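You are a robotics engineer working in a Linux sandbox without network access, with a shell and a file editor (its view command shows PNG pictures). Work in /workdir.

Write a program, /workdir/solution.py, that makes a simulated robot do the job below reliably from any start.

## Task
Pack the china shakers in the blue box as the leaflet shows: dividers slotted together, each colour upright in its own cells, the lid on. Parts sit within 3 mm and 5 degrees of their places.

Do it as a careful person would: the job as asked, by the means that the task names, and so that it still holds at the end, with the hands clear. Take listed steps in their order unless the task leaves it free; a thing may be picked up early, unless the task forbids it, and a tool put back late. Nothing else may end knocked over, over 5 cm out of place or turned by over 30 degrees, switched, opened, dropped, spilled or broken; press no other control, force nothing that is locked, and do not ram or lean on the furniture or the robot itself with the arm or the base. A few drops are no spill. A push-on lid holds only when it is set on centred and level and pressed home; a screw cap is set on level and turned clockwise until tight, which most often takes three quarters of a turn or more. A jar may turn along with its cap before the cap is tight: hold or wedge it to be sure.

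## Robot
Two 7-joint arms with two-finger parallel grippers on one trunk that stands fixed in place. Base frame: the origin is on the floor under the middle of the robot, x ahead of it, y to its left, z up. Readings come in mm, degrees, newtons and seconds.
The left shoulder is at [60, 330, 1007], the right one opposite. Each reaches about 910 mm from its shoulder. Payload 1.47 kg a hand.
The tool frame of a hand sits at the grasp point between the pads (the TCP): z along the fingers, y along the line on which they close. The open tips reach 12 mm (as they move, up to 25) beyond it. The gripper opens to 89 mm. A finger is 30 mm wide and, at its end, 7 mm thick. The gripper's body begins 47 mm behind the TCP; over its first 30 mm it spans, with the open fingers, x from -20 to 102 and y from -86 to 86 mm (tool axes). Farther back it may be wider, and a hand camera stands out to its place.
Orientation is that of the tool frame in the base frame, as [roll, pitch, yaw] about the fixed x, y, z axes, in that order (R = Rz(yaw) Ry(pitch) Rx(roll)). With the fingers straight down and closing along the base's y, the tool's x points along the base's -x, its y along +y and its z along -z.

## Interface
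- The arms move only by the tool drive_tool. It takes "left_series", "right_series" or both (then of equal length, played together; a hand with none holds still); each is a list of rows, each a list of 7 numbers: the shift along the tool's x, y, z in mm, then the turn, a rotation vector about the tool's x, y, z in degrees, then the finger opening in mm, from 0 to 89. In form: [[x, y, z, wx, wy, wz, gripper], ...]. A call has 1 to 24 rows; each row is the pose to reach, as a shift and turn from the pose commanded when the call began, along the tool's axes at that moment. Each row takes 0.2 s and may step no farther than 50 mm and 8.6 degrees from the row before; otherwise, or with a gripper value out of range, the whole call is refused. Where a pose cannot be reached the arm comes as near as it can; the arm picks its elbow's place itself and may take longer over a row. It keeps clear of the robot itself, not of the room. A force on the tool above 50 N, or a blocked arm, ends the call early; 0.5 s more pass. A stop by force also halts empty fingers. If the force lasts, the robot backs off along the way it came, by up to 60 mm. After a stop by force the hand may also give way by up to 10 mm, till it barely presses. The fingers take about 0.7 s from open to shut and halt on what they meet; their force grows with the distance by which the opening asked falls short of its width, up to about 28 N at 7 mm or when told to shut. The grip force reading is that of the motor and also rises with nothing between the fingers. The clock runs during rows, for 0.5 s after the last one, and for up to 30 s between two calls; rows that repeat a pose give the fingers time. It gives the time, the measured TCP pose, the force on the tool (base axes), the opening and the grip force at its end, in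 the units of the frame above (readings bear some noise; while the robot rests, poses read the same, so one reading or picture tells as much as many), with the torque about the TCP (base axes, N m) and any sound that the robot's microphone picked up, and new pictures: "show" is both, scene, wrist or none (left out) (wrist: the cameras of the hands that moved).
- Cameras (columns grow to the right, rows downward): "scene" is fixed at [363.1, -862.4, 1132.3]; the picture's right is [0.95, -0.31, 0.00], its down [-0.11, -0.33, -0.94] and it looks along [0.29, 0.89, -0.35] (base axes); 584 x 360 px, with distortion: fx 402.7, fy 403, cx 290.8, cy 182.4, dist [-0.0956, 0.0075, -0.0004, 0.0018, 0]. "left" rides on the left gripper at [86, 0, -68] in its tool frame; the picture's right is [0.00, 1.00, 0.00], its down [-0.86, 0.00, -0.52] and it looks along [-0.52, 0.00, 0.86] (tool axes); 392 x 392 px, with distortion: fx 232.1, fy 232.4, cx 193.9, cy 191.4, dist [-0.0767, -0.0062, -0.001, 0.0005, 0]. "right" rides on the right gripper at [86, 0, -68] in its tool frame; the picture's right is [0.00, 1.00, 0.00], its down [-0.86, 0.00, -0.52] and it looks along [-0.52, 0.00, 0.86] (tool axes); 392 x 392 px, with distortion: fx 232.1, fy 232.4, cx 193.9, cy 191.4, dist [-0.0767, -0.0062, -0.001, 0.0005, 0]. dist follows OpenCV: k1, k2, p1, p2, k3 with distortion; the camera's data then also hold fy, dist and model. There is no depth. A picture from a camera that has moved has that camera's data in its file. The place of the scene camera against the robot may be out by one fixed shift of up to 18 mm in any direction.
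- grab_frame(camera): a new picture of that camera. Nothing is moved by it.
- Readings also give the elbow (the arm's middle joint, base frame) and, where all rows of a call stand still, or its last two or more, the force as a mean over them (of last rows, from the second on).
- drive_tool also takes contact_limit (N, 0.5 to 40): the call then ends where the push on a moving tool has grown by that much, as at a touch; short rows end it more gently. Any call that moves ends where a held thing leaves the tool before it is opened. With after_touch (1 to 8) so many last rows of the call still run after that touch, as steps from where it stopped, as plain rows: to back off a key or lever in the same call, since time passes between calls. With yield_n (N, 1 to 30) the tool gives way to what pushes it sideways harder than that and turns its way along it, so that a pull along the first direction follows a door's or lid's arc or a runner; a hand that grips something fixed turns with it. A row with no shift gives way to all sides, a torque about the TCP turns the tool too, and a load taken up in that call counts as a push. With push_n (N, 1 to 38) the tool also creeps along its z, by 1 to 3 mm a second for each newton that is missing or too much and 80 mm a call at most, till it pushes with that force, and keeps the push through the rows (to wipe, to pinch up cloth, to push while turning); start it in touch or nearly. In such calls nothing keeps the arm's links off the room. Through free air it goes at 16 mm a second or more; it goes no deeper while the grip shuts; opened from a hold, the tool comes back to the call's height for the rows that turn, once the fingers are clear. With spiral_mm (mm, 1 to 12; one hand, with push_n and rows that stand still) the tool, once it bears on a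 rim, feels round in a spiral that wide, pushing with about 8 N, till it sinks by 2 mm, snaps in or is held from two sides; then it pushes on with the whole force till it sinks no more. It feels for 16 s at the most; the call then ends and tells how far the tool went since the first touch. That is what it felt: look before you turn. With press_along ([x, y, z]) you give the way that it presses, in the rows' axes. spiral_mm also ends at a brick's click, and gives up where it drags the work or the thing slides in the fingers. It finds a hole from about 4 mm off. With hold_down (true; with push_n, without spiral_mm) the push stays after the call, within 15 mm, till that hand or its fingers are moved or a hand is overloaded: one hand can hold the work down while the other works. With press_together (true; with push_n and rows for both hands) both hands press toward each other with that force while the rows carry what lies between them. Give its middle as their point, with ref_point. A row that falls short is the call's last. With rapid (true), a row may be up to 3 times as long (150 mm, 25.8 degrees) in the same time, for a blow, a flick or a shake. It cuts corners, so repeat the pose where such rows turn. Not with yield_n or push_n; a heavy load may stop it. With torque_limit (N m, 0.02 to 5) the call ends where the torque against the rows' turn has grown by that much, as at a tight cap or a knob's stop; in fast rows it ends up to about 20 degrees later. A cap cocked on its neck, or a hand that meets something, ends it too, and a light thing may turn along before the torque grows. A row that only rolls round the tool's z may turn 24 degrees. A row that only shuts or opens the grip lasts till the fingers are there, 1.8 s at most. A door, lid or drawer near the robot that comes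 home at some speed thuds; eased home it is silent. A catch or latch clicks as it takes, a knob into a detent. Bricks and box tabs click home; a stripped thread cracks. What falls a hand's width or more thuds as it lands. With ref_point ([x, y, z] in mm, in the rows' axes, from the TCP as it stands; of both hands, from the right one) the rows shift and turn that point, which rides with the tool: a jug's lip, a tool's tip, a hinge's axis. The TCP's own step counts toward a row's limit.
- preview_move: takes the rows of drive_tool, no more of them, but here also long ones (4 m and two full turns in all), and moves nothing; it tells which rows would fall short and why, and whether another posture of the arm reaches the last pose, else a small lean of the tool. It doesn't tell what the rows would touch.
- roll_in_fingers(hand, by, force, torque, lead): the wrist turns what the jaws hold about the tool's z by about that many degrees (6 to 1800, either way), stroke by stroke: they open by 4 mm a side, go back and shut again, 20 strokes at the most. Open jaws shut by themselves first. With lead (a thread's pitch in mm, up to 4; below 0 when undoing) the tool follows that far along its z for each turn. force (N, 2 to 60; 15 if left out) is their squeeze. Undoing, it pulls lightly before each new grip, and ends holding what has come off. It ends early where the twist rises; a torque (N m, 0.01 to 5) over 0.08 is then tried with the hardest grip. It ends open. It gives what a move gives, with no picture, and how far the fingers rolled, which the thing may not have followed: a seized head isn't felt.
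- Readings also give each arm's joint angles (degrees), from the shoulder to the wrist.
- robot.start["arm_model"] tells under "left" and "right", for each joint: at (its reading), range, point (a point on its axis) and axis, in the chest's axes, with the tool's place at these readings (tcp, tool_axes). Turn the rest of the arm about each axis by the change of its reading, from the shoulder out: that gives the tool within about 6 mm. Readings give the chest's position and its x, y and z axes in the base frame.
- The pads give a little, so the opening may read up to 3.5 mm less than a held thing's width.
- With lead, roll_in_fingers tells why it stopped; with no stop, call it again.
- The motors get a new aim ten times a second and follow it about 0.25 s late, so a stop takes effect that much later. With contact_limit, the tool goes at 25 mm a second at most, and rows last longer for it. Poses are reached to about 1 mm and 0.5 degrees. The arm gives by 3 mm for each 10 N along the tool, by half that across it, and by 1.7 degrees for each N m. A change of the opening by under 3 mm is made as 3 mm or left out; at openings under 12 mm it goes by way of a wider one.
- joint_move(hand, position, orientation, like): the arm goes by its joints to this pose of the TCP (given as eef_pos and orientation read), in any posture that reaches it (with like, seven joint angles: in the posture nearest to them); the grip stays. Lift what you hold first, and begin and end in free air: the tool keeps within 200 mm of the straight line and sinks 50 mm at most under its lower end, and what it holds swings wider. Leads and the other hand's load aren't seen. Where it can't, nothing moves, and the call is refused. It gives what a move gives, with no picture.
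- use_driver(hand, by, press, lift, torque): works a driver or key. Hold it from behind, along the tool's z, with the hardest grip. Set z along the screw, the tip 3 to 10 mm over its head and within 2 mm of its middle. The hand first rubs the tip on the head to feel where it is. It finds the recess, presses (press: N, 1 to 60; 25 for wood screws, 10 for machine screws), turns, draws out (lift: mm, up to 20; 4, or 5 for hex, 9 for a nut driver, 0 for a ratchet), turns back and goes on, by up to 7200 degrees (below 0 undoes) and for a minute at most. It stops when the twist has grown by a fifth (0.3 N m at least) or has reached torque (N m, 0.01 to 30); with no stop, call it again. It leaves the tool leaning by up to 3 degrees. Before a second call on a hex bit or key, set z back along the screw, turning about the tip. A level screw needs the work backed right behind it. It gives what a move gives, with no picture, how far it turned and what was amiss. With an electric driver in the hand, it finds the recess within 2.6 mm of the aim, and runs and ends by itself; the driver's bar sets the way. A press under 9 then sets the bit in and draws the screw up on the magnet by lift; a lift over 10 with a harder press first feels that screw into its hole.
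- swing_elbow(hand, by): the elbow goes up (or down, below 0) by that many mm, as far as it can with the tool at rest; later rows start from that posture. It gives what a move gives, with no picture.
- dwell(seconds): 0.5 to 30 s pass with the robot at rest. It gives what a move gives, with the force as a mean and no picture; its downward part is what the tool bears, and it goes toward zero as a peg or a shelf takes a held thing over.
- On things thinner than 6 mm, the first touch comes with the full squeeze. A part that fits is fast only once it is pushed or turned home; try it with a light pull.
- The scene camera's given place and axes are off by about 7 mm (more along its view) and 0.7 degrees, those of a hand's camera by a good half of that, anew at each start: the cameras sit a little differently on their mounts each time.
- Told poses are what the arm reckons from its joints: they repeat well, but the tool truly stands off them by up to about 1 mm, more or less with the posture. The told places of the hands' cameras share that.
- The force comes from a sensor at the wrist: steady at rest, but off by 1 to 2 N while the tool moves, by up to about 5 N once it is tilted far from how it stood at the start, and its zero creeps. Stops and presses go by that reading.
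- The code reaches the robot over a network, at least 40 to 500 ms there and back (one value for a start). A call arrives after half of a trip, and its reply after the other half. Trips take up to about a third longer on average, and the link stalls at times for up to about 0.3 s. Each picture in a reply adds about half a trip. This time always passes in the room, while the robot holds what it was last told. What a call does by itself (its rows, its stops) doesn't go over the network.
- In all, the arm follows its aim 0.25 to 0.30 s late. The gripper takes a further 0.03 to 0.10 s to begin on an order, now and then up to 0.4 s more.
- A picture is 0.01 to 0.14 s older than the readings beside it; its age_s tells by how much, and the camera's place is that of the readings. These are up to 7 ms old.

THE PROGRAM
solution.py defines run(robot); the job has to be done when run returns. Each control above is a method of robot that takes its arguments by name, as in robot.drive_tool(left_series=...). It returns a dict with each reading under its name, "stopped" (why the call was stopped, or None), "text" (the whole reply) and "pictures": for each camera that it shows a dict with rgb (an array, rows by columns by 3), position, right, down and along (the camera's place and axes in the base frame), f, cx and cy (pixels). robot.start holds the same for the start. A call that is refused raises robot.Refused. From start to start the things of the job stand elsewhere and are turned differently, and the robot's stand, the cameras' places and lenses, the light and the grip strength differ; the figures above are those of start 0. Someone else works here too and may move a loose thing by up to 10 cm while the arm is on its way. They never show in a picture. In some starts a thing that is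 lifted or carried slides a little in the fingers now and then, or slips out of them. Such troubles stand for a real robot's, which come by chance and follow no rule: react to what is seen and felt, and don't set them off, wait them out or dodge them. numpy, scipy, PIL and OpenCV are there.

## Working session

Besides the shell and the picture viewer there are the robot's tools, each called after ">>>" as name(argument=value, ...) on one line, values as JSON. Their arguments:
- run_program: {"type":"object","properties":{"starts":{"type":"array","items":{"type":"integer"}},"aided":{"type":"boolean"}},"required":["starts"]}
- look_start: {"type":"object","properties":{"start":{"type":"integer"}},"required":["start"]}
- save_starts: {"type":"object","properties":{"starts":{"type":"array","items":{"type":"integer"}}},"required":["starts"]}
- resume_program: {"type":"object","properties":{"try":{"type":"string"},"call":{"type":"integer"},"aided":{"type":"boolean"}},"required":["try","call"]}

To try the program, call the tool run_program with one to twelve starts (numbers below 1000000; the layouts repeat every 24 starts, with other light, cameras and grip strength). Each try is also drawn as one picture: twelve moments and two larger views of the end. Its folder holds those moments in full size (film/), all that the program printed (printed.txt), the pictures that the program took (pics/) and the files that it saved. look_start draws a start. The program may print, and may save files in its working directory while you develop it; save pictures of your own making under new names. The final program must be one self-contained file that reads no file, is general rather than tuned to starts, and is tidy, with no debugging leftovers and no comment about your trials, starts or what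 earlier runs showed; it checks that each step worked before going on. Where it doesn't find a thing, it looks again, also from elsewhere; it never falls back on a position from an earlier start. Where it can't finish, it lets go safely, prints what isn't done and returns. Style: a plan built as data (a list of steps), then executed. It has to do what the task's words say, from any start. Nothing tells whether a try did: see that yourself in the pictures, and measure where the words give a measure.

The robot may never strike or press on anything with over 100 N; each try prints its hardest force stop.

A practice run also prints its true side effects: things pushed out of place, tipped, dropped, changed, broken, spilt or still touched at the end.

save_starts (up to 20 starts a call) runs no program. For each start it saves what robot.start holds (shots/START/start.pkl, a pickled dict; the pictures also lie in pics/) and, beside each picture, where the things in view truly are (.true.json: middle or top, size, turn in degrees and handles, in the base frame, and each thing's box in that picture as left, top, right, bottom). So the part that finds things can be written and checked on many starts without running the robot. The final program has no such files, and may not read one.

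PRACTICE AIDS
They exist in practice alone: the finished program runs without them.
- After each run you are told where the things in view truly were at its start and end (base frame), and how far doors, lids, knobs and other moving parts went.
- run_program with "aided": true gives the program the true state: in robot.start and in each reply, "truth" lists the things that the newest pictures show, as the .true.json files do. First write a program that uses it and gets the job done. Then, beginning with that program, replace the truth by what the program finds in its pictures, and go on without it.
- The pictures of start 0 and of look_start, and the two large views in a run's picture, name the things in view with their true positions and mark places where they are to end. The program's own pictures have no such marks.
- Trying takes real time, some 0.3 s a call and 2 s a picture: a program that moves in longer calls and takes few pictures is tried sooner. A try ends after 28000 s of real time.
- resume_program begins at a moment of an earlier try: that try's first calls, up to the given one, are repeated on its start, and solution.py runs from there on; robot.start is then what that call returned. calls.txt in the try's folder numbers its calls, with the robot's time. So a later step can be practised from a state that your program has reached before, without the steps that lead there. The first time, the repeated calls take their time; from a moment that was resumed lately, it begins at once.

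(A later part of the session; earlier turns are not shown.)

```bash
cd /workdir; cat dev/p4_table.py dev/p5_fit.py dev/p6_shapes.py
```

```text
# --------------------------------------------------------------------------
# The table
# --------------------------------------------------------------------------

class Region:
    """The convex hull of points on the floor plan."""

    def __init__(self, points):
        self.sides = ConvexHull(points[:, :2]).equations

    def depth(self, points):
        """How far inside the points lie."""
        return -(points[..., :2] @ self.sides[:, :2].T + self.sides[:, 2]).max(-1)


class Table:
    """What the pictures so far tell of the table top, at the spots of GRID."""

    def __init__(self, hands, spots):
        self.shoulders = np.array([hand.shoulder for hand in hands])
        self.cells = np.zeros(GRID.shape[:2], bool)
        self.span(spots)
        self.renew()

    def span(self, points):
        """Note the table's extent, and the room in which the hands may move: over it and towards the robot."""
        self.top, self.room = Region(points), Region(np.vstack([points, self.shoulders * (0, 1.5, 0)]))

    def renew(self):
        """Forget what was seen on the table, but not where the table is."""
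        self.seen, self.bare = np.zeros(self.cells.shape), np.zeros(self.cells.shape)
        self.sights = [np.zeros(GRID.shape)]

    def add(self, view):
        seen = view.shows(GRID) & (norm(GRID - view.eye, axis=2) < 750)
        self.seen += seen
        self.bare += seen * view.tone_at('table', GRID) * bool(view.hand.balance.votes)
        self.sights.append(unit(view.eye - GRID) * (seen & (norm(GRID - view.eye, axis=2) < 500))[..., None])
        patches, count = ndimage.label(ndimage.binary_opening(self.bare > 0.45 * self.seen))
        sizes = np.bincount(patches.ravel())
        self.extend((patches > 0) & (sizes[patches] > 60))

    def bears(self, thing):
        self.extend((thing.distance(GRID.reshape(-1, 3) + 2 * UP) < 0).reshape(self.cells.shape))

    def extend(self, cells):
        self.cells = self.cells | cells
        if self.cells.any():
            self.span(GRID[self.cells])

    def wanted(self):
        """Places in reach that are not known to be empty, how much each is wanted, and from where it was seen."""
        inside = self.top.depth(GRID)
        near = norm(GRID[..., None, :2] - self.shoulders[:, :2], axis=-1).min(-1) < 880
        sights = np.array(self.sights)
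        count = sights.any(-1).sum(0)
        empty = self.bare > 0.7 * self.seen
        need = np.where(inside > 15, np.where(empty, 0.4 * (count < 2), 0.75 ** count * (count < 6)),
                        (inside > -100) * (self.seen == 0))
        chosen = (need > 0) & near
        chosen[::2], chosen[:, ::2] = False, False
        return GRID[chosen], need[chosen], sights[:, chosen]


def gain(hand, pose, field, places, need, sights):
    """How much new a picture from this pose would tell of these places."""
    camera = pose @ MOUNT
    rays = camera[:3, 3] - places
    shown = sample(field, hand.lens.project(apply(inv(camera), places + 20 * UP))) * (norm(rays, axis=1) < 480)
    novelty = np.degrees(np.arccos((sights * unit(rays)).sum(-1).max(0).clip(-1, 1))).clip(0, 35) / 35
    return (shown * need * novelty).sum()


def lookouts(hand, table):
    """Poses high over the table, clear of whatever stands around it."""
    side = np.sign(hand.shoulder[1])
    poses = [hand.over(side * heading, distance, 290, spin, lean) for heading in range(-36, 61, 12)
             for distance in (420, 500, 580, 660) for spin in (-100, 0, 100) for lean in (5, 20, 35)]
    return [pose for pose in poses if hand.slack(pose) > 10 and table.room.depth(pose[:3, 3]) > 220
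            and side * pose[1, 3] > -100]


# --------------------------------------------------------------------------
# Fitting shapes to pictures
# --------------------------------------------------------------------------

# For each kind of edge: the tone on its inner side, and whether that side is the lighter (1) or darker (-1) one.
EDGES = {'rim': ('pale', 1), 'crest': ('wood', 1), 'card': ('wood', -1), 'top': ('wood', 0), 'navy': ('navy', 0), 'tab': ('tab', 0),
         'red': ('red', 0), 'yellow': ('yellow', 0), 'blue': ('blue', 0), 'green': ('green', 0),
         'white': ('white', 0), 'black': ('black', -1), 'finger': ('black', -1)}

# A shaker's glaze mirrors its surroundings for about so many mm inside its outline.
GLAZE = 4.0

# What its gold band has more and less of than the glaze: red, green and blue.
GOLD = np.array([1.0, 0.4, -1.4])

Trace = namedtuple('Trace', 'thing view points normals places scores')


class Thing:
    def __init__(self, name, pose, shape=None):
        self.name, self.shape, self.pose = name, shape or SHAPES[name], pose
        self.packed = None

    @property
    def middle(self):
        return apply(self.pose, self.shape.middle)

    @property
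    def tilt(self):
        return angle_between(self.pose[:3, 2], UP)

    def at(self, pose):
        return Thing(self.name, pose, self.shape)

    def skin(self, spacing=8):
        return apply(self.pose, self.shape.skin(spacing))

    def distance(self, points):
        return self.shape.distance(apply(inv(self.pose), points))

    def hides(self, points, eye):
        rays = unit(points - eye)
        hidden = norm(np.cross(rays, self.middle - eye), axis=1) < self.shape.radius
        if hidden.any():
            back = inv(self.pose)
            hidden[hidden] = self.shape.hides(apply(back, points[hidden]), apply(back, eye))
        return hidden

    def nudge(self, twist):
        self.pose = shift(*twist[:3]) @ about(self.middle, turn(*twist[3:])) @ self.pose


def visible(points, view, others):
    seen = view.shows(points)
    for other in others:
        if seen.any():
            seen[seen] = ~other.hides(points[seen], view.eye)
    return seen


def trace(thing, view, others, reach):
    """The three likeliest edges across each point of the thing's outline, within `reach` pixels."""
    outline = thing.shape.outline(apply(inv(thing.pose), view.eye))
    seen = np.ones(len(outline.points), bool)
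    if others is not None:
        seen = visible(apply(thing.pose, outline.points), view, [other for other in others if other is not thing])
    if seen.sum() < 6:
        return None
    points, tangents, inward, kinds = (part[seen] for part in outline)
    pixels, along, into = (view.project(apply(thing.pose, points + step)) for step in (0, tangents / 2, inward / 2))
    along = unit(along - pixels)
    normals = along[:, ::-1] * (1, -1)
    normals *= np.where((normals * (into - pixels)).sum(1, keepdims=True) < 0, -1, 1)
    offsets = np.arange(-reach - 3, reach + 3.1, 0.5)
    grid = (pixels[:, None, None] + normals[:, None, None] * offsets[:, None, None]
            + along[:, None, None] * np.array([[-1], [0], [1]]))
    strips = sample(view.rgb, grid).mean(2)
    slopes = ndimage.gaussian_filter1d(strips, 1.3, axis=1, order=1)
    contrast, lighter = norm(slopes, axis=2), slopes.sum(2)
    ridges = -ndimage.gaussian_filter1d(strips[kinds == 'band'] @ GOLD, 1.8, axis=1, order=2)
    contrast[kinds == 'band'] = 3 * np.maximum(ridges, 0)
    scores = contrast / (contrast + 4)
    for kind in set(kinds) & set(EDGES):
        tone, sign = EDGES[kind]
        rows = kinds == kind
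        glaze = GLAZE * view.hand.lens.focal[0] / norm(thing.middle - view.eye) * (kind in SHAKERS)
        shares = [view.tone(tone, grid[rows, :, 1] + depth * normals[rows, None]) for depth in (-2.5, -1.5, 1, 2, max(glaze, 2))]
        inner, outer = np.max(shares[2:], 0), np.min(shares[:2], 0)
        scores[rows] *= (0.15 + 0.85 * inner) * (np.where(sign * lighter[rows] > 0, 1, 0.1) if sign else 1 - 0.6 * outer)
    scores *= (contrast > np.roll(contrast, 1, 1)) & (contrast >= np.roll(contrast, -1, 1)) & (np.abs(offsets) <= reach)
    best = np.argsort(-scores, axis=1)[:, :3]
    before, peak, after = (np.take_along_axis(np.roll(contrast, k, 1), best, 1) for k in (1, 0, -1))
    exact = offsets[best] + 0.25 * np.clip((after - before) / np.maximum(2 * peak - before - after, 1e-6), -1, 1)
    return Trace(thing, view, points, normals, (normals * pixels).sum(1, keepdims=True) + exact,
                 np.take_along_axis(scores, best, 1))


def misses(found, spread):
    """For each point of a trace, the way in pixels to its edge, and that edge's weight."""
    pixels = found.view.project(apply(found.thing.pose, found.points))
    ways = found.places - (found.normals * pixels).sum(1, keepdims=True)
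    weights = found.scores / (1 + (ways / spread) ** 2) ** 2
    best = weights.argmax(1)[:, None]
    return np.take_along_axis(ways, best, 1)[:, 0], np.take_along_axis(weights, best, 1)[:, 0]


def levers(found):
    """How each point's place across its edge changes with the thing's pose and with the camera's."""
    pose, camera = found.thing.pose, found.view.pose
    points = apply(inv(camera) @ pose, found.points)
    moved = found.view.hand.lens.project(points + 0.1 * np.vstack([np.zeros(3), np.eye(3)])[:, None])
    slope = ((moved[1:] - moved[0]) * found.normals).sum(-1).T / 0.1
    own = slope @ camera[:3, :3].T
    return (np.hstack([own, np.radians(np.cross(apply(pose, found.points) - found.thing.middle, own))]),
            -np.hstack([slope, np.radians(np.cross(points, slope)), own * (found.thing.name != 'fingers')]))


def finger_marks(gap):
    """Edges of the wide open or shut fingers: they tell where the camera sits on its hand."""
    x, y, z = np.eye(3)
    lines = [((15, 2, 22.75), (15, 5.5, 22.75), -z), ((15, 6.07, 8), (15, 6.07, 21), -y),
             ((15, 7.5, 5.25), (15, 11.3, 5.25), -z), ((15, 11.77, -12), (15, 11.77, 4), -y)]
    if gap > 45:
        lines = [((-10, 0.16, 11), (10, 0.16, 11), y), ((15, 2.5, 10.65), (15, 6.5, 10.65), -z),
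                 ((15, 7.56, -3), (15, 7.56, 10), -y), ((-15, 0.27, -25), (-15, 0.27, 5), y)]
    out = y * gap / 2 * (gap > 45)
    return Blocks([((0, 0, 50), (1, 1, 51))],
                  [((start + out) * mirror, (end + out) * mirror, inward * mirror, x, 0 * x, 'finger')
                   for start, end, inward in lines for mirror in ((1, 1, 1), (1, -1, 1))], 1.0)


def doubt(shifts, turns, axes=np.eye(3), pivot=(0, 0, 0)):
    """The stiffness of a pose that may be out by about so many mm along, and degrees about, axes through the pivot."""
    lever = np.eye(6)
    lever[:3, 3:] = np.radians(np.cross(np.eye(3), pivot)).T
    return lever.T @ block_diag(*[axes @ np.diag(np.array(sizes, float) ** -2) @ axes.T for sizes in (shifts, turns)]) @ lever


ON_TABLE = doubt((20, 20, 0.5), (0.01, 0.01, 10))
LEVEL = doubt((10, 10, 5), (0.01, 0.01, 5))
LOOSE = doubt((20, 20, 10), (10, 10, 10))
AT_REST = doubt((5, 5, 0.7), (0.5, 0.5, 3))
MEASURED = doubt((1, 1, 0.7), (0.3, 0.3, 0.5))
CAMERA = block_diag(doubt((4, 4, 4), (0.5, 0.5, 0.5)), np.eye(3) / 1.5 ** 2)


def fit(freedom, views, others=(), reaches=(6, 3, 2), hands=()):
    """Move things, each as its doubt allows, and the cameras of `hands`, till outlines lie on edges."""
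    movers = {**freedom, **{hand: CAMERA for hand in hands}}
    stiffness = block_diag(*movers.values())
    ends = np.cumsum([len(block) for block in movers.values()])
    slots = {mover: np.arange(end - len(movers[mover]), end) for mover, end in zip(movers, ends)}
    moved = np.zeros(len(stiffness))
    for hand in hands:
        moved[slots[hand]] = np.r_[hand.fix[:3, 3], turn_of(hand.fix), hand.offset]
    for reach in reaches:
        traces = [trace(thing, view, others, reach) for thing in freedom for view in views]
        traces += [trace(Thing('fingers', view.tool, finger_marks(view.gap)), view, None, reach)
                   for view in views if view.hand in hands and not 1 < view.gap < 88]
        traces = [found for found in traces if found]
        for spread in (reach, 0.7 * reach, 0.5 * reach, 0.5 * reach):
            normal, pull = stiffness.copy(), -stiffness @ moved
            for found in traces:
                ways, weights = misses(found, spread)
                weights = weights * min(1.0, np.sqrt(40 / len(ways)))
                parts = [(slots[mover], lever) for mover, lever in zip((found.thing, found.view.hand), levers(found))
                         if mover in slots]
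                index, lever = (np.hstack(part) for part in zip(*parts))
                normal[np.ix_(index, index)] += lever.T @ (lever * weights[:, None])
                pull[index] += lever.T @ (ways * weights)
            step = np.linalg.solve(normal, pull)
            moved += step
            for mover in movers:
                mover.nudge(step[slots[mover]])


def filling(thing, views, others=()):
    """The share of a shaker's side that shows its colour."""
    core = thing.middle + 0.7 * (thing.skin(10) - thing.middle)
    rest = [other for other in others if other is not thing]
    tones = np.concatenate([view.tone_at(thing.name, core[visible(core, view, rest)]) for view in views])
    return tones.mean() if len(tones) else 0.0


def support(thing, views, others=()):
    """The share of the thing's outline that lies on fitting edges, and the number of points that tell so."""
    traces = [trace(thing, view, others, 2) for view in views]
    weights = np.concatenate([misses(found, 1.8)[1] for found in traces if found] or [[]])
    return (np.minimum(weights / 0.4, 1).mean() if len(weights) else 0.0), len(weights)


def locate(thing, freedom, views, others, reaches=(4, 3, 2)):
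    """Fit a thing from where it is thought to be and from all round there, and take the best fit."""
    others = [other for other in others if other is not thing]
    guesses = [thing.at(shift(*offset) @ thing.pose) for offset in [(0, 0)] + [polar(angle, 4) for angle in range(0, 360, 60)]]
    for guess in guesses:
        fit({guess: freedom}, views, others, reaches)
    thing.pose = max(guesses, key=lambda guess: support(guess, views, others)[0] - 0.008 * norm(guess.middle - thing.middle)).pose


# --------------------------------------------------------------------------
# The parts: each has its origin under its middle, x along its length and z up
# --------------------------------------------------------------------------

FLOOR, RIM, LEDGE, BOARD, PITCH = 4.0, 46.0, 26.0, 8.0, 49.0
LID_TOP, TAB_TOP = 46.7, 66.2


def slab(x, y, bottom, top):
    return (-x, -y, bottom), (x, y, top)


def walls(x, y, thickness, bottom, top):
    return [((-x, -y, bottom), (thickness - x, y, top)), ((x - thickness, -y, bottom), (x, y, top)),
            ((-x, -y, bottom), (x, thickness - y, top)), ((-x, y - thickness, bottom), (x, y, top))]


def box_shape():
    edges = face_edges(*slab(101.05, 77.05, 0, RIM), 2, 1, 'rim', silhouette=False)
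    edges += face_edges(*slab(97.85, 73.85, 0, RIM), 2, 1, 'rim', silhouette=False, hole=True)
    edges += block_edges(*slab(104.7, 80.7, 0, LEDGE), 'navy')
    return Blocks(walls(101, 77, 3, 0, RIM) + walls(104.7, 80.7, 6, 0, LEDGE) + [slab(101, 77, 0, FLOOR)], edges)


def divider_shape(length, top_slots=()):
    """A strip of card; its crest is broken by the slots, and bevelled at them and at the ends."""
    x, y, z = np.eye(3)
    half = length / 2
    cuts = [(-half, 3)] + [(slot + side * 1.9, 2) for slot in top_slots for side in (-1, 1)] + [(half, 3)]
    blocks, edges = [slab(half, 1.5, 3, 37), slab(half - 3, 1.5, 0, 37)], []

    def across(point):
        return point - y, point + y

    for (start, first), (end, last) in zip(cuts[::2], cuts[1::2]):
        blocks.append(((start + first, -1.5, 36), (end - last, 1.5, 40)))
        for side in (-y, y):
            ends = [1.5 * side + 40 * z + x * along for along in (start + 3, end - 3)]
            edges += [(*ends, -side, z, side, 'top'), (*ends, -side, z, -side, 'crest')]
        for along, bevel, out in ((start, first, -x), (end, last, x)):
            corner, slope, kind = along * x + 40 * z, unit(z + out), 'top' if abs(along) == half else 'crest'
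            upper, lower = across(corner - bevel * out), across(corner - bevel * z)
            edges += [(*upper, -out, z, slope, kind), (*upper, -out, out - z, 0 * x, 'crest'),
                      (*lower, z - out, slope, out, kind), (*lower, z - out, out, out - z, 'crest')]
    for out in (-x, x):
        edges.append((*across(half * out + 3 * z), z - out, out + 0.1 * z, 0 * x, 'top'))
    for side in (-y, y):
        edges.append((1.5 * side - x * (half - 3), 1.5 * side + x * (half - 3), z, side, -z, 'card'))
        for end in (-x, x):
            ends = [1.5 * side + half * end + z * height for height in (3, 37)]
            edges += [(*ends, -end, side, end, 'card'), (*ends, -side, end, side, 'card')]
    return Blocks(blocks, edges, 3.0)


def lid_shape():
    tab = slab(6.3, 21.2, LID_TOP, TAB_TOP)
    edges = block_edges(*slab(105, 81, 0, LID_TOP), 'navy') + block_edges(*tab, 'tab')
    edges += face_edges(*slab(92.85, 68.85, 0, LID_TOP), 2, 1, 'navy', silhouette=False, hole=True)
    return Blocks(walls(105, 81, 12, LID_TOP - 2, LID_TOP) + walls(105, 81, 3, 0, LID_TOP) + [tab], edges,
                  clear=[slab(105, 81, 0, LID_TOP)])


LEAFLET = Blocks([((-212, 0, -150), (212, 306, 0))], face_edges((-212, 0, 0), (212, 306, 0), 2, 1, 'white', False), 8.0)
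PLANK = Blocks([slab(133.3, 129.4, 0, BOARD)], block_edges(*slab(133.3, 129.4, 0, BOARD), 'top'), 8.0)
BOX = box_shape()
LID = lid_shape()
CREASES = {'red': [33.5], 'yellow': [26.5], 'green': [25]}
DIVIDERS = {'long divider': divider_shape(194, (-PITCH, 0, PITCH)), 'short divider': divider_shape(146)}
SHAKERS = {name: Turned(name, profile, 53.0, CREASES.get(name, ())) for name, profile in {
    'red': [(0, 18.3), (33.5, 18.7), (42, 11.5), (53, 11.9), (58.5, 11.5), (62, 9)],
    'yellow': [(0, 15.3), (8, 18.6), (26.5, 18.7), (44, 12.7), (53, 13.7), (59, 12.8), (62, 10)],
    'blue': [(0, 18.7), (5.3, 18.9), (7.2, 14.8), (48, 11.6), (53, 11.8), (58.3, 11.5), (62, 8.8)],
    'green': [(0, 12), (12, 18.2), (25, 17.8), (43, 10.2), (53, 11), (58.5, 10.5), (62, 8)],
    'white': [(0, 18.5), (5.2, 19), (7.2, 15.1), (53, 14.8), (58.5, 14.2), (62, 11.3)],
    'black': [(0, 15), (19, 18.5), (43.5, 14.2), (53, 15.2), (58.5, 14.6), (62, 10.5)]}.items()}
SHAPES = {'leaflet': LEAFLET, 'board': PLANK, 'box': BOX, 'lid': LID, **DIVIDERS, **SHAKERS}
```

```bash
cd /workdir; cat dev/p7_find.py dev/p8_bench.py
```

```text
# --------------------------------------------------------------------------
# Finding things
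# --------------------------------------------------------------------------

LAYERS = np.arange(0, 105, 8)


class Plan:
    """Pictures laid onto level planes: what lies in a plane falls on the same spot in all of them."""

    def __init__(self, views, low, high, step=2.5):
        self.views, self.step = views, step
        self.xy = np.dstack(np.meshgrid(*[np.arange(a, b, step) for a, b in zip(low, high)], indexing='ij'))

    def points(self, height):
        return np.dstack([self.xy, np.full(self.xy.shape[:2], TABLE + height)])

    def mean(self, height, values):
        """The mean over the views, the near ones counting most, of what `values` reads at their pixels."""
        points, total, count = self.points(height), 0, 0.05
        for view in self.views:
            pixels = view.project(points)
            weights = sample(view.open, pixels) / (1 + (norm(points - view.eye, axis=2) / 400) ** 4)
            total, count = total + weights * values(view, pixels), count + weights
        return (total / count).astype(np.float32)

    def tone(self, name, height):
        return self.mean(height, lambda view, pixels: view.tone(name, pixels))

    def volumes(self, names):
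        """For each of the tones, its plans at all the heights of LAYERS."""
        layers = [self.mean(height, lambda view, pixels: [view.tone(name, pixels) for name in names]) for height in LAYERS]
        return np.stack(layers, -1)

    def matches(self, pattern, count, spacing, yaws=range(0, 180, 3)):
        """The best places and yaws for a pattern of bands."""
        size = int(max(norm(np.add(band.outer, (0, abs(band.offset)))) for band in pattern) / self.step) + 1
        x, y = np.mgrid[-size:size + 1, -size:size + 1] * self.step
        best, best_yaws = np.full(self.xy.shape[:2], -np.inf), np.zeros(self.xy.shape[:2])
        for yaw in yaws:
            cos, sin = polar(yaw)
            score = 0
            for band in pattern:
                along, across = np.abs(cos * x + sin * y), np.abs(cos * y - sin * x - band.offset)
                outer, inner = ((np.minimum(a - along, b - across) / self.step + 0.5).clip(0, 1)
                                for a, b in (band.outer, band.inner))
                kernel = (outer - inner).astype(np.float32)
                score += band.weight * cv2.filter2D(band.plan, -1, kernel / kernel.sum(), borderType=cv2.BORDER_CONSTANT)
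            best_yaws[score > best] = yaw
            best = np.maximum(best, score)
        return [shift(*self.xy[spot], TABLE) @ turn(z=best_yaws[spot]) for spot in peaks(best, count, spacing / self.step)]


# The area between two rectangles, given by their half sizes, and how much a plan's values count there.
Band = namedtuple('Band', 'plan weight outer inner offset', defaults=((-9, -9), 0))


def peaks(scores, count, spacing):
    """Indices of the highest local maxima."""
    tops = np.argwhere((scores == ndimage.maximum_filter(scores, 2 * int(spacing) + 1)) & (scores > 0.05))
    return [tuple(top) for top in tops[np.argsort(-scores[tuple(tops.T)])[:count]]]


def box_guesses(plan):
    cream, navy = plan.tone('cream', RIM), plan.tone('navy', LEDGE / 2)
    pattern = [Band(cream, 1, (101, 77), (91, 67)), Band(cream, -1, (115, 91), (104, 80)), Band(navy, 1, (108, 84), (101, 77))]
    return [Thing('box', pose) for pose in plan.matches(pattern, 3, 40)]


def lid_guesses(plan):
    navy, tab = plan.tone('navy', BOARD + 44), plan.tone('tab', BOARD + 58)
    pattern = [Band(navy, 1, (105, 81), (93, 69)), Band(navy, -0.5, (120, 96), (108, 84)),
               Band(navy, -0.5, (90, 66), (78, 54)), Band(tab, 0.5, (6, 21))]
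    return [Thing('lid', raised(pose, BOARD - 2)) for pose in plan.matches(pattern, 3, 40)]


def leaflet_guesses(plan):
    low, high = plan.tone('table', 0), plan.tone('pale', 100)
    pattern = [Band(plan.tone('pale', 0) - low, 1, (212, 12), offset=12), Band(low, 1, (212, 12), offset=-12),
               Band(low, 0.5, (240, 8), (212, 8), 0), Band(high, 1, (212, 20), offset=58)]
    return [Thing('leaflet', raised(pose, 2) @ turn(x=60)) for pose in plan.matches(pattern, 3, 40, range(0, 360, 3))]


def board_guesses(plan):
    wood, table = plan.tone('wood', BOARD), plan.tone('table', BOARD)
    half = PLANK.high[0, :2]
    pattern = [Band(wood - table, 1, half, half - 20), Band(table - wood, 1, half + 20, half)]
    return [Thing('board', pose) for pose in plan.matches(pattern, 4, 60)]


def divider_guesses(plan, name):
    """Dividers that stand on a board: the light crest lies between darker strips."""
    half = SHAPES[name].high[0, 0]
    light = plan.mean(BOARD + 40, lambda view, pixels: sample(view.shades[..., 0], pixels))
    card = plan.tone('card', BOARD + 24)
    pattern = [Band(light, 1, (half, 1.5)), Band(light, -1, (half, 6), (half, 2.5)),
               Band(card, 0.5, (half, 2), (half - 20, 2)), Band(card, -0.5, (half + 20, 2), (half + 3, 2))]
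    return [Thing(name, raised(pose, BOARD)) for pose in plan.matches(pattern, 24, 6, np.arange(0, 180, 1.5))]


@functools.lru_cache(None)
def resting_poses(name):
    """Ways in which a shaker may stand, lean or lie, with its middle over the origin and its lowest point at 0."""
    shape = SHAPES[name]
    poses = [turn(z=heading) @ turn(y=tilt) @ shift(*-shape.middle)
             for tilt, count in ((0, 1), (20, 6), (58, 12), (95, 18)) for heading in np.arange(count) * 360 / count]
    return np.array([raised(pose, -apply(pose, shape.skin(8))[:, 2].min()) for pose in poses])


def shaker_guesses(plan, name, volume):
    """Spots that have the shaker's colour from all sides, each with the poses that fill it best."""
    shape = SHAPES[name]
    cell = np.array([plan.step, plan.step, LAYERS[1]])
    near, wide = (ndimage.gaussian_filter(volume, np.array(size) / cell) for size in ((8, 8, 8), (25, 25, 8)))
    skin = shape.skin(15)
    inner, outer = (shape.middle + (skin - shape.middle) * scale for scale in ((0.7, 0.7, 0.85), (1.4, 1.4, 1.2)))
    offsets = np.array(list(itertools.product(range(-12, 13, 4), range(-12, 13, 4), (0, BOARD, RIM - 2))))
    poses, guesses = resting_poses(name), []

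    def share(points, spot):
        places = (points @ poses[:, :3, :3].transpose(0, 2, 1) + poses[:, None, :3, 3])[:, None] + offsets[:, None]
        return ndimage.map_coordinates(volume, np.moveaxis(places / cell + (*spot, 0), -1, 0), order=1).mean(2)

    for spot in peaks((near - 0.7 * wide)[..., 2:-2].max(2), 6, 22 / plan.step):
        scores = share(inner, spot) - 0.7 * share(outer, spot)
        order = np.argsort(-scores.max(1))
        reverse = next((k for k in order if poses[k, :3, 2] @ poses[order[0], :3, 2] < -0.5), 0)
        for k in {0, reverse, *order[:2]}:
            if scores[k].max() > max(0.3, 0.7 * scores.max()):
                guesses.append(Thing(name, shift(*np.r_[plan.xy[spot], TABLE] + offsets[scores[k].argmax()]) @ poses[k]))
    return guesses


# --------------------------------------------------------------------------
# The bench: what is where, and how the hands get about
# --------------------------------------------------------------------------

COUNTS = {'box': 1, 'leaflet': 1, 'board': 2, 'lid': 1, 'short divider': 3, 'long divider': 2, **dict.fromkeys(SHAKERS, 2)}
CRUISE = TABLE + 90


class Bench:
    def __init__(self, robot):
        spots = bare_spots(robot.start['pictures']['scene'])
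        self.hands = [Hand(robot, side, Balance(spots)) for side in ('left', 'right')]
        self.views = [View(hand, robot.start['pictures'][hand.side]) for hand in self.hands]
        self.table = Table(self.hands, spots)
        for view in self.views:
            self.table.add(view)
        self.things, self.clips, self.mishaps = [], [], []
        self.active = None
        self.workers = []

    def all(self, *names):
        return [thing for thing in self.things if thing.name in names]

    def loose(self, *names):
        return [thing for thing in self.all(*names) if not thing.packed]

    @property
    def box(self):
        return self.all('box')[0]

    @property
    def standing(self):
        """Everything that is not in a hand."""
        return [thing for thing in self.things if all(thing is not hand.load for hand in self.hands)]

    def in_box(self, thing):
        return (np.abs(apply(inv(self.box.pose), thing.middle)[:2]) < (98, 74)).all()

    def board_depth(self, points):
        """How far inside a board's edge the points lie, as seen from above."""
        depths = [(PLANK.high[0, :2] - np.abs(apply(inv(board.pose), points)[..., :2])).min(-1) for board in self.all('board')]
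        return np.max(depths + [np.full(points.shape[:-1], -np.inf)], axis=0)

    def unsteady(self, shaker):
        return shaker.tilt > 7 or abs(self.board_depth(shaker.middle)) < 8

    def contents(self):
        return [thing for thing in self.standing if thing.name in HANDLING and thing is not self.box and self.in_box(thing)]

    def place_box(self, pose):
        """Note a new place of the box, and so of all that is in it."""
        motion = pose @ inv(self.box.pose)
        for thing in self.contents() + [self.box]:
            thing.pose = motion @ thing.pose

    def clearance(self, points, skip=(), most=25.0):
        """The least distance of the points from the table and the things on it."""
        least = min(most, points[:, 2].min() - TABLE, self.table.room.depth(points).min() + 20)
        for thing in self.standing + self.clips:
            near = points[points[:, 2] < thing.middle[2] + thing.shape.radius + least]
            near = near[norm(near - thing.middle, axis=1) < thing.shape.radius + least]
            if len(near) and thing not in skip:
                least = min(least, thing.distance(near).min())
        return least

    # Getting about

    def bulk(self, hand, pose):
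        points = hand.skin(pose, max(hand.gap, hand.order))
        return np.vstack([points, hand.load.at(pose @ hand.grip).skin(12)]) if hand.load else points

    def aloft(self, hand, pose):
        """The pose, raised till the hand and its load are above all the parts."""
        for _ in range(2):
            pose = hand.eased(raised(pose, max(0, CRUISE - self.bulk(hand, pose)[:, 2].min())))
        return pose

    def exposure(self, point):
        """How near the table's edge a point is: china that fell there might roll off."""
        return np.maximum(200 - self.table.top.depth(point), 0)

    def inland(self, hand):
        """The pose farthest from the table's edge to which the load can be carried without lifting it higher."""
        start = hand.pose
        best, least_slack = (self.exposure(start[:3, 3]) - 15, start), min(hand.slack(start), 10)
        for heading in range(0, 360, 15):
            for length in range(10, 200, 10):
                pose = shift(*polar(heading, length)) @ start
                if hand.strain(pose) == np.inf or hand.slack(pose) < least_slack or self.clearance(self.bulk(hand, pose), most=8) < 5:
                    break
                best = min(best, (self.exposure(pose[:3, 3]) + length / 8, pose), key=lambda option: option[0])
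        return best[1]

    def travel(self, hand, goal):
        """Go up, across, and gently down to a pose."""
        self.use(hand)
        start, end = self.aloft(hand, hand.pose), self.aloft(hand, goal)
        needed = min(self.clearance(self.bulk(hand, pose), most=12) for pose in (start, end)) - 1
        for back, rise in itertools.product((0, 60, 120), (0, 30, 80)):
            vias = [hand.eased(shift(*-polar(hand.heading(pose), back), rise) @ pose) for pose in (start, end)]
            goals = [start, *vias, end]
            across = [pose for a, b in zip(goals, goals[1:]) for pose in hand.way(a, b)]
            if all(self.clearance(self.bulk(hand, pose)) > needed for pose in across):
                goals = [pose for pose, before in zip(goals, [hand.pose] + goals) if max(apart(pose, before)) > 0.5]
                hand.move(*goals or [end], step=24 if hand.load else 48)
                hand.raise_elbow()
                if max(apart(goal, end)) > 0.5:
                    hand.move(goal, step=5, contact_limit=6)
                return
        raise Trouble(f'the {hand.side} hand has no free way')

    def use(self, hand):
        """Only one arm works at a time."""
        if self.active not in (None, hand):
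            self.park(self.active)
        self.active = hand

    def park(self, hand):
        self.travel(hand, hand.rest)
        self.active = None

    # Looking

    def look_at(self, hand, point, spins, distance):
        """Pictures of a point from several sides, as far as there is room for them."""
        views = []
        for spin in sorted(spins, key=lambda spin: -spin * hand.spin(hand.pose)):
            pose = self.aloft(hand, hand.aimed(point, spin, distance))
            if hand.strain(pose) < np.inf and self.clearance(self.bulk(hand, pose)) > 15:
                self.travel(hand, pose)
                views.append(hand.look())
        return views

    def nearest_hand(self, point):
        return min(self.workers, key=lambda hand: norm(point - hand.shoulder))

    def survey(self, least_gain):
        """Look over the table till a further picture would tell little."""
        for _ in range(24):
            wanted, options = self.table.wanted(), []
            for hand in self.hands:
                field = hand.open_field()
                options += [(gain(hand, pose, field, *wanted), hand, pose) for pose in lookouts(hand, self.table)]
            options = [option for option in options if option[0] > least_gain]
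            if not options:
                break
            _, hand, pose = max(options, key=lambda option: option[0] * (1 if option[1] is self.active else 0.6))
            hand.order = 0.0
            self.travel(hand, pose)
            self.views.append(hand.look())
            self.table.add(self.views[-1])

    def plan_view(self, step):
        cells = GRID[self.table.top.depth(GRID) > -55]
        cells = cells[norm(cells[:, None] - self.table.shoulders, axis=2).min(1) < 1000]
        return Plan(self.views, cells.min(0)[:2], cells.max(0)[:2], step)

    def views_of(self, thing, count=8):
        views = [view for view in self.views if view.shows(thing.skin(15)).mean() > 0.3]
        return sorted(views, key=lambda view: norm(view.eye - thing.middle))[:count]

    def overlaps(self, thing):
        core = thing.middle + 0.8 * (thing.skin(10) - thing.middle)
        return any((other.distance(core) < 1).mean() > 0.3 for other in self.standing)

    def rests(self, shaker):
        """Whether it is borne by something, and not sunk into anything."""
        return abs(self.clearance(shaker.skin(5))) < 5 and self.table.top.depth(shaker.middle) > -20

    def missing(self, name):
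        return COUNTS[name] - len(self.all(name))

    def confirm(self, guesses, freedom, reaches, least):
        """Fit each guess, and keep the best of those whose outline is really there."""
        found = []
        for thing in guesses:
            views = self.views_of(thing)
            if views and not self.overlaps(thing):
                fit({thing: freedom}, views, self.standing, reaches)
                share, count = support(thing, views, self.standing)
                share *= count / (count + 20)
                if thing.name in SHAKERS:
                    share *= min(1.0, filling(thing, views, self.standing) / 0.7) * self.rests(thing)
                found.append(((share - least) * thing.shape.radius, thing))
        for merit, thing in sorted(found, key=lambda pair: -pair[0]):
            if merit > 0 and self.missing(thing.name) and not self.overlaps(thing):
                self.things.append(thing)

    def calibrate(self):
        """Look at the box from three sides with each hand, and find from that how the cameras sit."""
        close = []
        for hand in sorted(self.hands, key=lambda hand: hand is not self.active):
            hand.order = 0.0
            close += self.look_at(hand, self.box.middle, (-100, 0, 100), 270)
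        self.views += close
        views = [view for view in self.views if view.gap > 88 or norm(view.eye - self.box.middle) < 450 or view in close]
        self.box.pose = raised(self.box.pose, TABLE - self.box.pose[2, 3])
        fit({self.box: doubt((20, 20, 0.01), (0.1, 0.1, 10))}, views, (), (12, 8, 5, 3, 2), self.hands)
        LOG('calib', np.array([10 * support(self.box, [view])[0] for view in close]), *[np.r_[h.offset, h.fix[:3, 3], turn_of(h.fix)] for h in self.hands])
        if any(share < 0.45 and count > 40 for share, count in (support(self.box, [view]) for view in close)):
            raise Trouble('the pictures of the box do not agree')
        self.workers = [hand for hand in self.hands if sum(view.hand is hand for view in close) > 1]

    def find_closed_box(self, box):
        """With the lid on it, the box shows little more than its foot."""
        self.confirm([Thing('lid', raised(box.pose, height)) for height in (LEDGE, RIM)], LOOSE, (10, 6, 3, 2), 0.55)
        if self.all('lid'):
            self.things.append(box.at(box.pose))

    def find_large_things(self):
        plan = self.plan_view(4.0)
        self.confirm(box_guesses(plan), ON_TABLE, (10, 6, 3, 2), 0.25)
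        self.confirm(leaflet_guesses(plan), LOOSE, (10, 6, 3, 2), 0.45)
        self.confirm(board_guesses(plan), ON_TABLE, (8, 4, 2), 0.3)
        self.confirm(lid_guesses(plan), LOOSE, (10, 6, 3, 2), 0.45)
        for board in self.all('board'):
            self.table.bears(board)

    def find_parts(self, steps):
        seats = [Thing(step.part, self.box.pose @ step.place) for step in steps]
        self.confirm([seat for seat in seats if seat.name in DIVIDERS], LOOSE, (4, 3, 2), 0.55)
        plan = self.plan_view(2.0)
        self.confirm([guess for name in DIVIDERS if self.missing(name) for guess in divider_guesses(plan, name)], LEVEL, (3, 2), 0.5)
        plan = self.plan_view(4.0)
        points = np.stack([plan.points(height) for height in LAYERS], 2)
        free = np.dstack([self.table.top.depth(plan.xy) > -55] * len(LAYERS))
        for thing in self.standing:
            near = norm(points - thing.middle, axis=-1) < thing.shape.radius + 5
            free[near] &= thing.distance(points[near]) > (0 if thing.name == 'board' else 4)
        guesses = [guess for name, volume in zip(SHAKERS, plan.volumes(SHAKERS)) if self.missing(name)
                   for guess in shaker_guesses(plan, name, volume * free)]
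        self.confirm(guesses + [seat for seat in seats if seat.name in SHAKERS], LOOSE, (6, 4, 3, 2), 0.5)
        for thing in self.standing:
            if thing.name in SHAKERS and not thing.packed:
                self.refine(thing, self.views_of(thing))

    def refine(self, thing, views):
        """Fit a loose part anew; a shaker that nearly stands upright does so exactly."""
        fit({thing: LOOSE}, views, self.standing, (3, 2))
        if thing.name in SHAKERS:
            axis = UP if thing.tilt < 7 else thing.pose[:3, 2]
            thing.pose = shift(*thing.middle) @ turn(z=bearing(axis)) @ turn(y=angle_between(UP, axis)) @ shift(*-thing.shape.middle)
            if thing.tilt < 7:
                fit({thing: LEVEL}, views, self.standing, (2,))

    def face_box(self, before):
        """The box looks the same from both sides: its front is where it was, or else towards the robot."""
        back = self.box.pose[:3, 3] if before is None else before[:3, 1]
        self.box.pose = self.box.pose @ turn(z=180 * (self.box.pose[:2, 1] @ back[:2] < 0))

    def take_stock(self, begun):
        """Find everything anew, also in the places of the steps begun.  What is missing is looked for from further places."""
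        if self.things:
            self.views = []
            self.table.renew()
        old_box = self.box if self.all('box') else None
        kept = [thing for thing in self.things if thing.packed]
        for least_gain in (22, 9, 3):
            self.survey(least_gain)
            self.things = []
            if any(step.part == 'lid' for step in begun):
                self.find_closed_box(old_box)
            self.find_large_things()
            if not self.all('box'):
                continue
            if not self.workers:
                self.calibrate()
                self.things = []
                self.find_large_things()
            self.face_box(old_box and old_box.pose)
            for thing in kept:
                thing.pose = self.box.pose @ inv(old_box.pose) @ thing.pose
            self.things += kept
            old_box = self.box
            self.find_parts(begun)
            LOG('stock', least_gain, len(self.views), {name: self.missing(name) for name in COUNTS if self.missing(name)}, self.hands[0].reply['t'])
            if not any(map(self.missing, COUNTS)):
                break
        if not self.all('box'):
            self.things = kept + [old_box] * bool(old_box)
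            raise Trouble('the box is not to be seen')
        self.clips = self.clips or [Thing('clips', thing.pose, Blocks([slab(thing.shape.high[0, 0], 5, 0, 14)]))
                                    for thing in self.all(*DIVIDERS)]

    def find_box(self, hand):
        """Find the box near where it was."""
        before = self.box.pose
        for spins in ((hand.spin(hand.pose),), (-70, 70)):
            views = self.look_at(hand, self.box.middle, spins, 330)
            guesses = box_guesses(Plan(views, before[:2, 3] - 260, before[:2, 3] + 260, 4.0)) if views else []
            for box in guesses:
                loads = [hand.load] * bool(hand.load)
                fit({box: ON_TABLE}, views, loads, (10, 6, 3, 2))
                share, count = support(box, views[-1:], loads)
                LOG('find_box', xyyaw(box.pose), share, count)
                if share > 0.5 and count > 60:
                    self.place_box(box.pose @ turn(z=180 * (box.pose[:3, 1] @ before[:3, 1] < 0)))
                    return
        raise Trouble('the box is no longer where it was')

    def measure_box(self, views):
        """Correct the box's place by close pictures; tells whether it is still there."""
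        box = self.box.at(self.box.pose)
        others = [box] + [thing for thing in self.things if thing is not self.box]
        fit({box: doubt((5, 5, 1), (0.15, 0.15, 3))}, views, others, (8, 5, 3, 2))
        share, count = support(box, views, others)
        LOG('measure_box', xyyaw(box.pose) - xyyaw(self.box.pose), round(share, 2), count, TRUTH(box), view=views[-1])
        if share < 0.5 or count < 30:
            return False
        self.place_box(box.pose)
        return True
```

```bash
cd /workdir; cat dev/p9_moves.py
```

```text
# --------------------------------------------------------------------------
# Choosing grasps and places
# --------------------------------------------------------------------------

# A way to hold a part: the tool's pose in the part's frame, the part's width there, and the opening to come with.
Grasp = namedtuple('Grasp', 'pose width opening cost')

# How a kind of part is handled: its grasps; the turns that leave it as it is; by how many degrees the fingers may
# be off when they shut, and the point along them about which it then tips; how freely a picture may shift it
# between them; how far over its place it is lined up, and how far of that it goes into the box; the force that
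# presses it home; and how near it has to come.
Handling = namedtuple('Handling', 'grasps turns give pivot play hover depth press tolerance')

# A part to be taken by a hand, the way to come at it, and where it is to go.
Move = namedtuple('Move', 'cost hand part grasp approach goal')
Approach = namedtuple('Approach', 'turn give')
NO_MOVE = Move(np.inf, *[None] * 5)


def pinch(point, lean, depth, width, room, cost=0.0):
    """The fingers reach `depth` beyond the point, leaning about the line on which they shut."""
    pose = shift(*point) @ turn(y=lean) @ FINGERS_DOWN @ shift(z=depth - tip_depth(width))
    return Grasp(pose, width, width + 2 * room, cost)


def head_grasps(shape):
    deep = [(lean, 13 - abs(lean) / 6, 0) for lean in range(-24, 25, 6)]
    shallow = [(lean, 8 - abs(lean) / 15, 1.5) for lean in range(-60, 61, 6)]
    return [pinch((0, 0, 56), lean, depth, 2 * shape.width_at(shape.band), 7, cost) for lean, depth, cost in deep + shallow]


def body_grasps(shape):
    """Across the belly: the fingers reach 11 mm beyond the axis, and stay 9 mm clear of the foot."""
    grasps = []
    for lean, side in itertools.product(range(30, 126, 5), (-1, 1)):
        cos, sin = polar(lean)
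        tips = side * (15 * abs(cos) - 11), 0, 9 + 15 * sin + 25 * max(-cos / sin, 0)
        grasps.append(pinch(tips, side * lean, 0, shape.width_at(19) + shape.r.max(), 8))
    return grasps


def end_grasps(shape):
    grasp = pinch((0, 0, 0), 0, 6, shape.height, 7, 3)
    return [grasp._replace(pose=shift(*shape.middle) @ turn(z=90) @ turn(x=side) @ grasp.pose) for side in (-90, 90)]


def divider_grasps(along):
    return [pinch((x, 0, 26), lean, 12 - abs(lean) / 3, 3, 5.5, abs(x - along[0]) / 6) for x in along for lean in range(-24, 25, 8)]


def tab_grasps():
    grasps = [pinch((0, 0, LID_TOP + 10), lean, 7 - abs(lean) / 4, 12, 8) for lean in range(-24, 25, 8)]
    return [grasp._replace(pose=turn(z=90) @ grasp.pose) for grasp in grasps]


def wall_grasps():
    """Grasps of the box's collar, each at the middle of a cell."""
    walls = [(x, 75.5, 0) for x in (-24.5, 24.5, -73.5, 73.5)] + [(y, 99.5, 90) for y in (0, -49, 49)]
    grasps = [(pinch((along, out, RIM - 6), lean, 8 - abs(lean) / 4, 3, 5.5, abs(along) / 30), yaw)
              for along, out, yaw in walls for lean in (-12, 0, 12)]
    return [grasp._replace(pose=turn(z=yaw) @ grasp.pose @ turn(z=side)) for grasp, yaw in grasps for side in HALVES]


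ROUND, HALVES = range(0, 360, 15), (0, 180)
HANDLING = {'long divider': Handling(divider_grasps((6, -6)), HALVES, 8, 37, 0.8, 49, RIM - FLOOR, 12, 3.5),
            'short divider': Handling(divider_grasps((0,)), HALVES, 8, 37, 0.8, 49, RIM - FLOOR, 15, 3.5),
            'lid': Handling(tab_grasps(), HALVES, 12, PINCH, 1, 64, RIM - LEDGE, 35, 4),
            'box': Handling(wall_grasps(), HALVES, 0, PINCH, 0, 0, 0, 0, 0),
            **{name: Handling(head_grasps(shape), ROUND, 0, PINCH, 0.05, 49, RIM - FLOOR, 0, 2.3) for name, shape in SHAKERS.items()}}


def easiest(bench, hand, poses, costs, gap, skip, lift=0.0, bound=np.inf):
    """The cost and index of the tool pose that is easiest to reach, also `lift` higher, and has most room."""
    poses = np.array(poses)
    costs = costs + np.maximum(hand.strain(poses), hand.strain(raised(poses, lift)))
    for mishap in bench.mishaps:
        costs = costs + 6 * (np.abs(poses - mishap)[:, :3] < (0.3, 0.3, 0.3, 15)).all((1, 2))
    best = bound, None
    for k in np.argsort(costs)[:60]:
        if costs[k] >= best[0]:
            break
        room = min(bench.clearance(hand.skin(raised(poses[k], height), gap), skip, 8) for height in (0, 12))
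        cost = costs[k] + (8 - room) ** 2 / 12 if room > 1 else np.inf
        if cost < best[0]:
            best = cost, k
    return best if best[1] is not None else (np.inf, None)


def pick_pose(hand, part, grasp, approach):
    """The tool's pose for a grasp, turned about the part's z and leant away from the shoulder."""
    return hand.leant(part.pose @ turn(z=approach.turn) @ grasp.pose, approach.give, HANDLING[part.name].pivot)


def best_pick(bench, hand, part, grasp, bound=np.inf):
    """The cost of taking the part so, and the approach with which to do it."""
    handling = HANDLING[part.name]
    options = [Approach(angle, give) for angle in handling.turns for give in range(0, handling.give + 1, 2)]
    poses = [pick_pose(hand, part, grasp, approach) for approach in options]
    skip = [part] + [clips for clips in bench.clips if part.name in DIVIDERS]
    cost, k = easiest(bench, hand, poses, np.array(options)[:, 1] + grasp.cost, grasp.opening, skip, 0, bound)
    return cost, None if k is None else options[k]


def release_gap(width):
    return max(width + 8, 14)


def best_seat(bench, hand, part, grasp, place, bound=np.inf):
    """The cost of putting the part in its place with this grasp, and its pose there in the box's frame."""
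    handling = HANDLING[part.name]
    seats = [place @ turn(z=angle) for angle in handling.turns]
    poses = [bench.box.pose @ seat @ grasp.pose for seat in seats]
    cost, k = easiest(bench, hand, poses, 0.0, release_gap(grasp.width), [part], handling.depth + 3, bound)
    return cost, None if k is None else seats[k]


def packing_move(bench, parts, place):
    """The easiest way to bring one of the parts straight to its place."""
    best = NO_MOVE
    for part, hand in itertools.product(parts, bench.workers):
        extra = part.tilt / 10 + (hand is not bench.active) + norm(part.middle - hand.shoulder) / 50
        extra += bench.exposure(part.middle) / 5 * (part.name in SHAKERS)
        for grasp in sorted(HANDLING[part.name].grasps, key=lambda grasp: grasp.pose[2, 2]):
            put, seat = best_seat(bench, hand, part, grasp, place, best.cost - extra)
            if seat is not None:
                take, approach = best_pick(bench, hand, part, grasp, best.cost - extra - put)
                if approach is not None:
                    best = Move(extra + put + take, hand, part, grasp, approach, seat)
    return best


def free_spots(bench, part, keep_out, room):
    """Level places with so much room around them, and their costs: the nearer to things or to the table's edge, the more."""
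    spots = GRID[::2, ::2].reshape(-1, 3)
    spots = spots[bench.table.top.depth(spots) > 40 + room / 2]
    inside = bench.board_depth(spots)
    spots[inside > 0, 2] = TABLE + BOARD
    others = [thing for thing in bench.standing + bench.clips + keep_out if thing is not part and thing.name != 'board']
    free = np.min([thing.distance(spots + 12 * UP) for thing in others], axis=0)
    chosen = (np.abs(inside) > 0.7 * room) & (free > room) & (norm((spots - bench.box.middle)[:, :2], axis=1) > 90)
    costs = np.maximum(70 - free, 0) / 15 + bench.exposure(spots) / 15
    return spots[chosen], costs[chosen]


def best_set_down(bench, hand, part, grasp, poses, costs, bound=np.inf):
    """The cost of setting the part down in the easiest of these poses, and that pose."""
    cost, k = easiest(bench, hand, poses @ grasp.pose, costs, release_gap(grasp.width), [part], 15, bound)
    return cost, None if k is None else poses[k]


def spot_poses(bench, part, spots, costs, tilts):
    """Poses of a shaker resting at the spots, with these tilts and any yaw."""
    ways = [turn(z=yaw) @ turn(y=tilt) @ shift(*-part.shape.middle) for tilt in tilts for yaw in ROUND]
    ways = np.array([raised(way, -apply(way, part.shape.skin(5))[:, 2].min()) for way in ways])
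    poses = np.array([shift(*spot) @ ways for spot in spots]).reshape(-1, 4, 4)
    return poses, np.add.outer(costs, np.repeat(np.abs(np.subtract(tilts, tilts[0])) / 3, len(ROUND))).ravel()


def standing_move(bench, part, spots, costs, bound=np.inf):
    """The easiest way to stand a shaker upright at one of the spots."""
    best = NO_MOVE._replace(cost=bound)
    poses, costs = spot_poses(bench, part, spots, costs, (0, -9, 9))
    grasps = HANDLING[part.name].grasps + body_grasps(part.shape) * bool(part.tilt > 25)
    for hand, grasp in itertools.product(bench.workers if len(poses) else (), grasps):
        least = (costs + hand.strain(poses @ grasp.pose)).min()
        take, approach = best_pick(bench, hand, part, grasp, best.cost - least) if least < best.cost else (np.inf, None)
        if approach is not None:
            put, goal = best_set_down(bench, hand, part, grasp, poses, costs, best.cost - take)
            if goal is not None:
                best = Move(take + put, hand, part, grasp, approach, goal)
    return best


def laying_move(bench, part, keep_out):
    """The easiest way to lay a shaker down elsewhere, so that it can be stood up from there."""
    picks = [(hand, grasp, *best_pick(bench, hand, part, grasp))
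             for hand in bench.workers for grasp in body_grasps(part.shape) + end_grasps(part.shape)]
    picks = sorted((pick for pick in picks if pick[2] < np.inf), key=lambda pick: pick[2])
    spots, costs = free_spots(bench, part, keep_out, 45)
    costs = costs + np.abs(norm(spots[:, None] - bench.table.shoulders, axis=2) - 620).min(1) / 30
    best = NO_MOVE
    bench.things.remove(part)
    for k, heading in itertools.product(np.argsort(costs)[:24:2], range(0, 360, 30)):
        lying = part.at(shift(*spots[k]) @ turn(z=heading) @ turn(y=max(part.tilt, 94)) @ shift(*-part.shape.middle))
        lying.pose = raised(lying.pose, spots[k, 2] - lying.skin(5)[:, 2].min())
        goals = np.array([lying.pose @ turn(z=angle) for angle in HALVES])
        first = NO_MOVE._replace(cost=best.cost - 10)
        for hand, grasp, take, approach in picks:
            put, goal = best_set_down(bench, hand, part, grasp, goals, costs[k], first.cost - take)
            if goal is not None:
                first = Move(take + put, hand, part, grasp, approach, goal)
        then = standing_move(bench, lying, spots[k:k + 1], np.zeros(1), best.cost - first.cost) if first.hand else NO_MOVE
        if then.hand:
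            best = first._replace(cost=first.cost + then.cost)
    bench.things.append(part)
    return best


def relay_move(bench, part, keep_out=()):
    """A way to get a shaker upright, at a free spot from where it can be packed."""
    packers = [hand for hand in bench.workers if norm((bench.box.middle - hand.shoulder)[:2]) < 715]
    spots, costs = free_spots(bench, part, list(keep_out), 35)
    reach = np.min([norm((spots - hand.shoulder)[:, :2], axis=1) for hand in packers or bench.workers], axis=0)
    costs = costs + np.maximum(reach - 690, 0) / 15 + norm(spots - part.middle, axis=1) / 150
    move = standing_move(bench, part, spots, costs)
    return move if move.hand or part.tilt < 25 else laying_move(bench, part, list(keep_out))


def takers(bench, part):
    """Each hand and grasp with which the part can be reached, and the strain of that."""
    handling = HANDLING[part.name]
    options = list(itertools.product(handling.turns, (0, handling.give)))
    return [(hand, grasp.pose, min(hand.strain(hand.leant(part.pose @ turn(z=angle) @ grasp.pose, give)) for angle, give in options))
            for hand in bench.workers for grasp in handling.grasps]


def awkwardness(bench, poses, steps):
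    """How hard it is for the arms to do the steps with the box in each of these poses."""
    total = np.zeros(len(poses))
    for name, place in steps:
        handling, parts = HANDLING[name], bench.loose(name)
        if name in SHAKERS:
            hand = bench.nearest_hand(np.mean([part.middle for part in bench.loose(*SHAKERS) or [bench.box]], axis=0))
            total += (np.maximum(norm((poses @ place)[:, :2, 3] - hand.shoulder[:2], axis=1) - 740, 0) / 45) ** 3
            continue
        worst = np.zeros(len(poses))
        for part in parts:
            ways = [strain + hand.strain(raised(poses @ place @ turn(z=angle) @ grasp, handling.depth + 3))
                    for hand, grasp, strain in takers(bench, part) if strain < np.inf for angle in handling.turns]
            worst = np.maximum(worst, np.min(ways or [np.zeros(len(poses))], axis=0))
        total += worst
    return total


def box_way(bench, steps, stuck):
    """The poses by which to slide the box to a better place, or clear of stuck shakers, and the shakers in the way."""
    box = bench.box
    changes = np.array(list(itertools.product(range(-160, 161, 16), range(-160, 161, 16), range(-48, 49, 12))))

    def moved(change):
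        return shift(*change[:2]) @ box.pose @ turn(z=change[2])

    def gaps(pose):
        return np.array([box.at(pose).distance(points).min() for points in skins] + [bench.table.top.depth(apply(pose, feet)).min() + 10])

    poses = np.array([moved(change) for change in changes])
    costs = awkwardness(bench, poses, steps)
    for shaker in stuck:
        costs += 2 * np.maximum(45 - BOX.distance((inv(poses) @ np.r_[shaker.middle, 1])[:, :3]), 0)
    costs += 4 * changes.any(1) + norm(changes[:, :2], axis=1) / 16 + np.abs(changes[:, 2]) / 12
    others = [thing for thing in bench.standing if thing is not box and thing not in bench.contents()]
    skins = [points[points[:, 2] < points[:, 2].min() + RIM] for points in (thing.skin(10) for thing in others)]
    feet = corners(BOX.low.min(0), BOX.high.max(0))
    needed = np.array([10 if thing.name in SHAKERS and thing not in stuck else -3 for thing in others] + [0])
    needed = np.maximum(needed, np.minimum(gaps(box.pose) - 1, 8))
    best = np.inf, [], []
    for k in np.argsort(costs)[:1500]:
        if costs[k] >= best[0]:
            break
        if not changes[k].any():
            return [], []
        blocked = np.zeros(len(needed), bool)
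        for part in (1, 0.5, 0.75, 0.25, 0):
            blocked |= gaps(moved(part * changes[k])) < needed
            in_way = [thing for thing, hit in zip(others, blocked) if hit]
            cost = costs[k] + sum((2 + 3 * (thing.tilt < 25)) if thing.name in SHAKERS and thing not in stuck else np.inf
                                  for thing in in_way)
            if blocked[-1] or cost >= best[0]:
                break
        else:
            count = int(np.abs(changes[k]).max() / 3)
            best = cost, [moved(changes[k] * part) for part in np.linspace(0, 1, count + 1)], in_way
    return best[1:]


def sliding_move(bench, way):
    """The easiest way to take the box by its collar and lead it along the way."""
    best = NO_MOVE
    for hand, grasp in itertools.product(bench.workers, HANDLING['box'].grasps):
        take, approach = best_pick(bench, hand, bench.box, grasp, best.cost)
        if approach is not None:
            poses = np.array(way) @ turn(z=approach.turn) @ grasp.pose
            cost = take + hand.strain(poses).max() + (hand is not bench.active)
            if cost < best.cost and all(bench.clearance(hand.skin(pose, 3), [bench.box] + bench.contents()) > 2 for pose in poses[::5]):
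                best = Move(cost, hand, bench.box, grasp, approach, way[-1])
    return best
```

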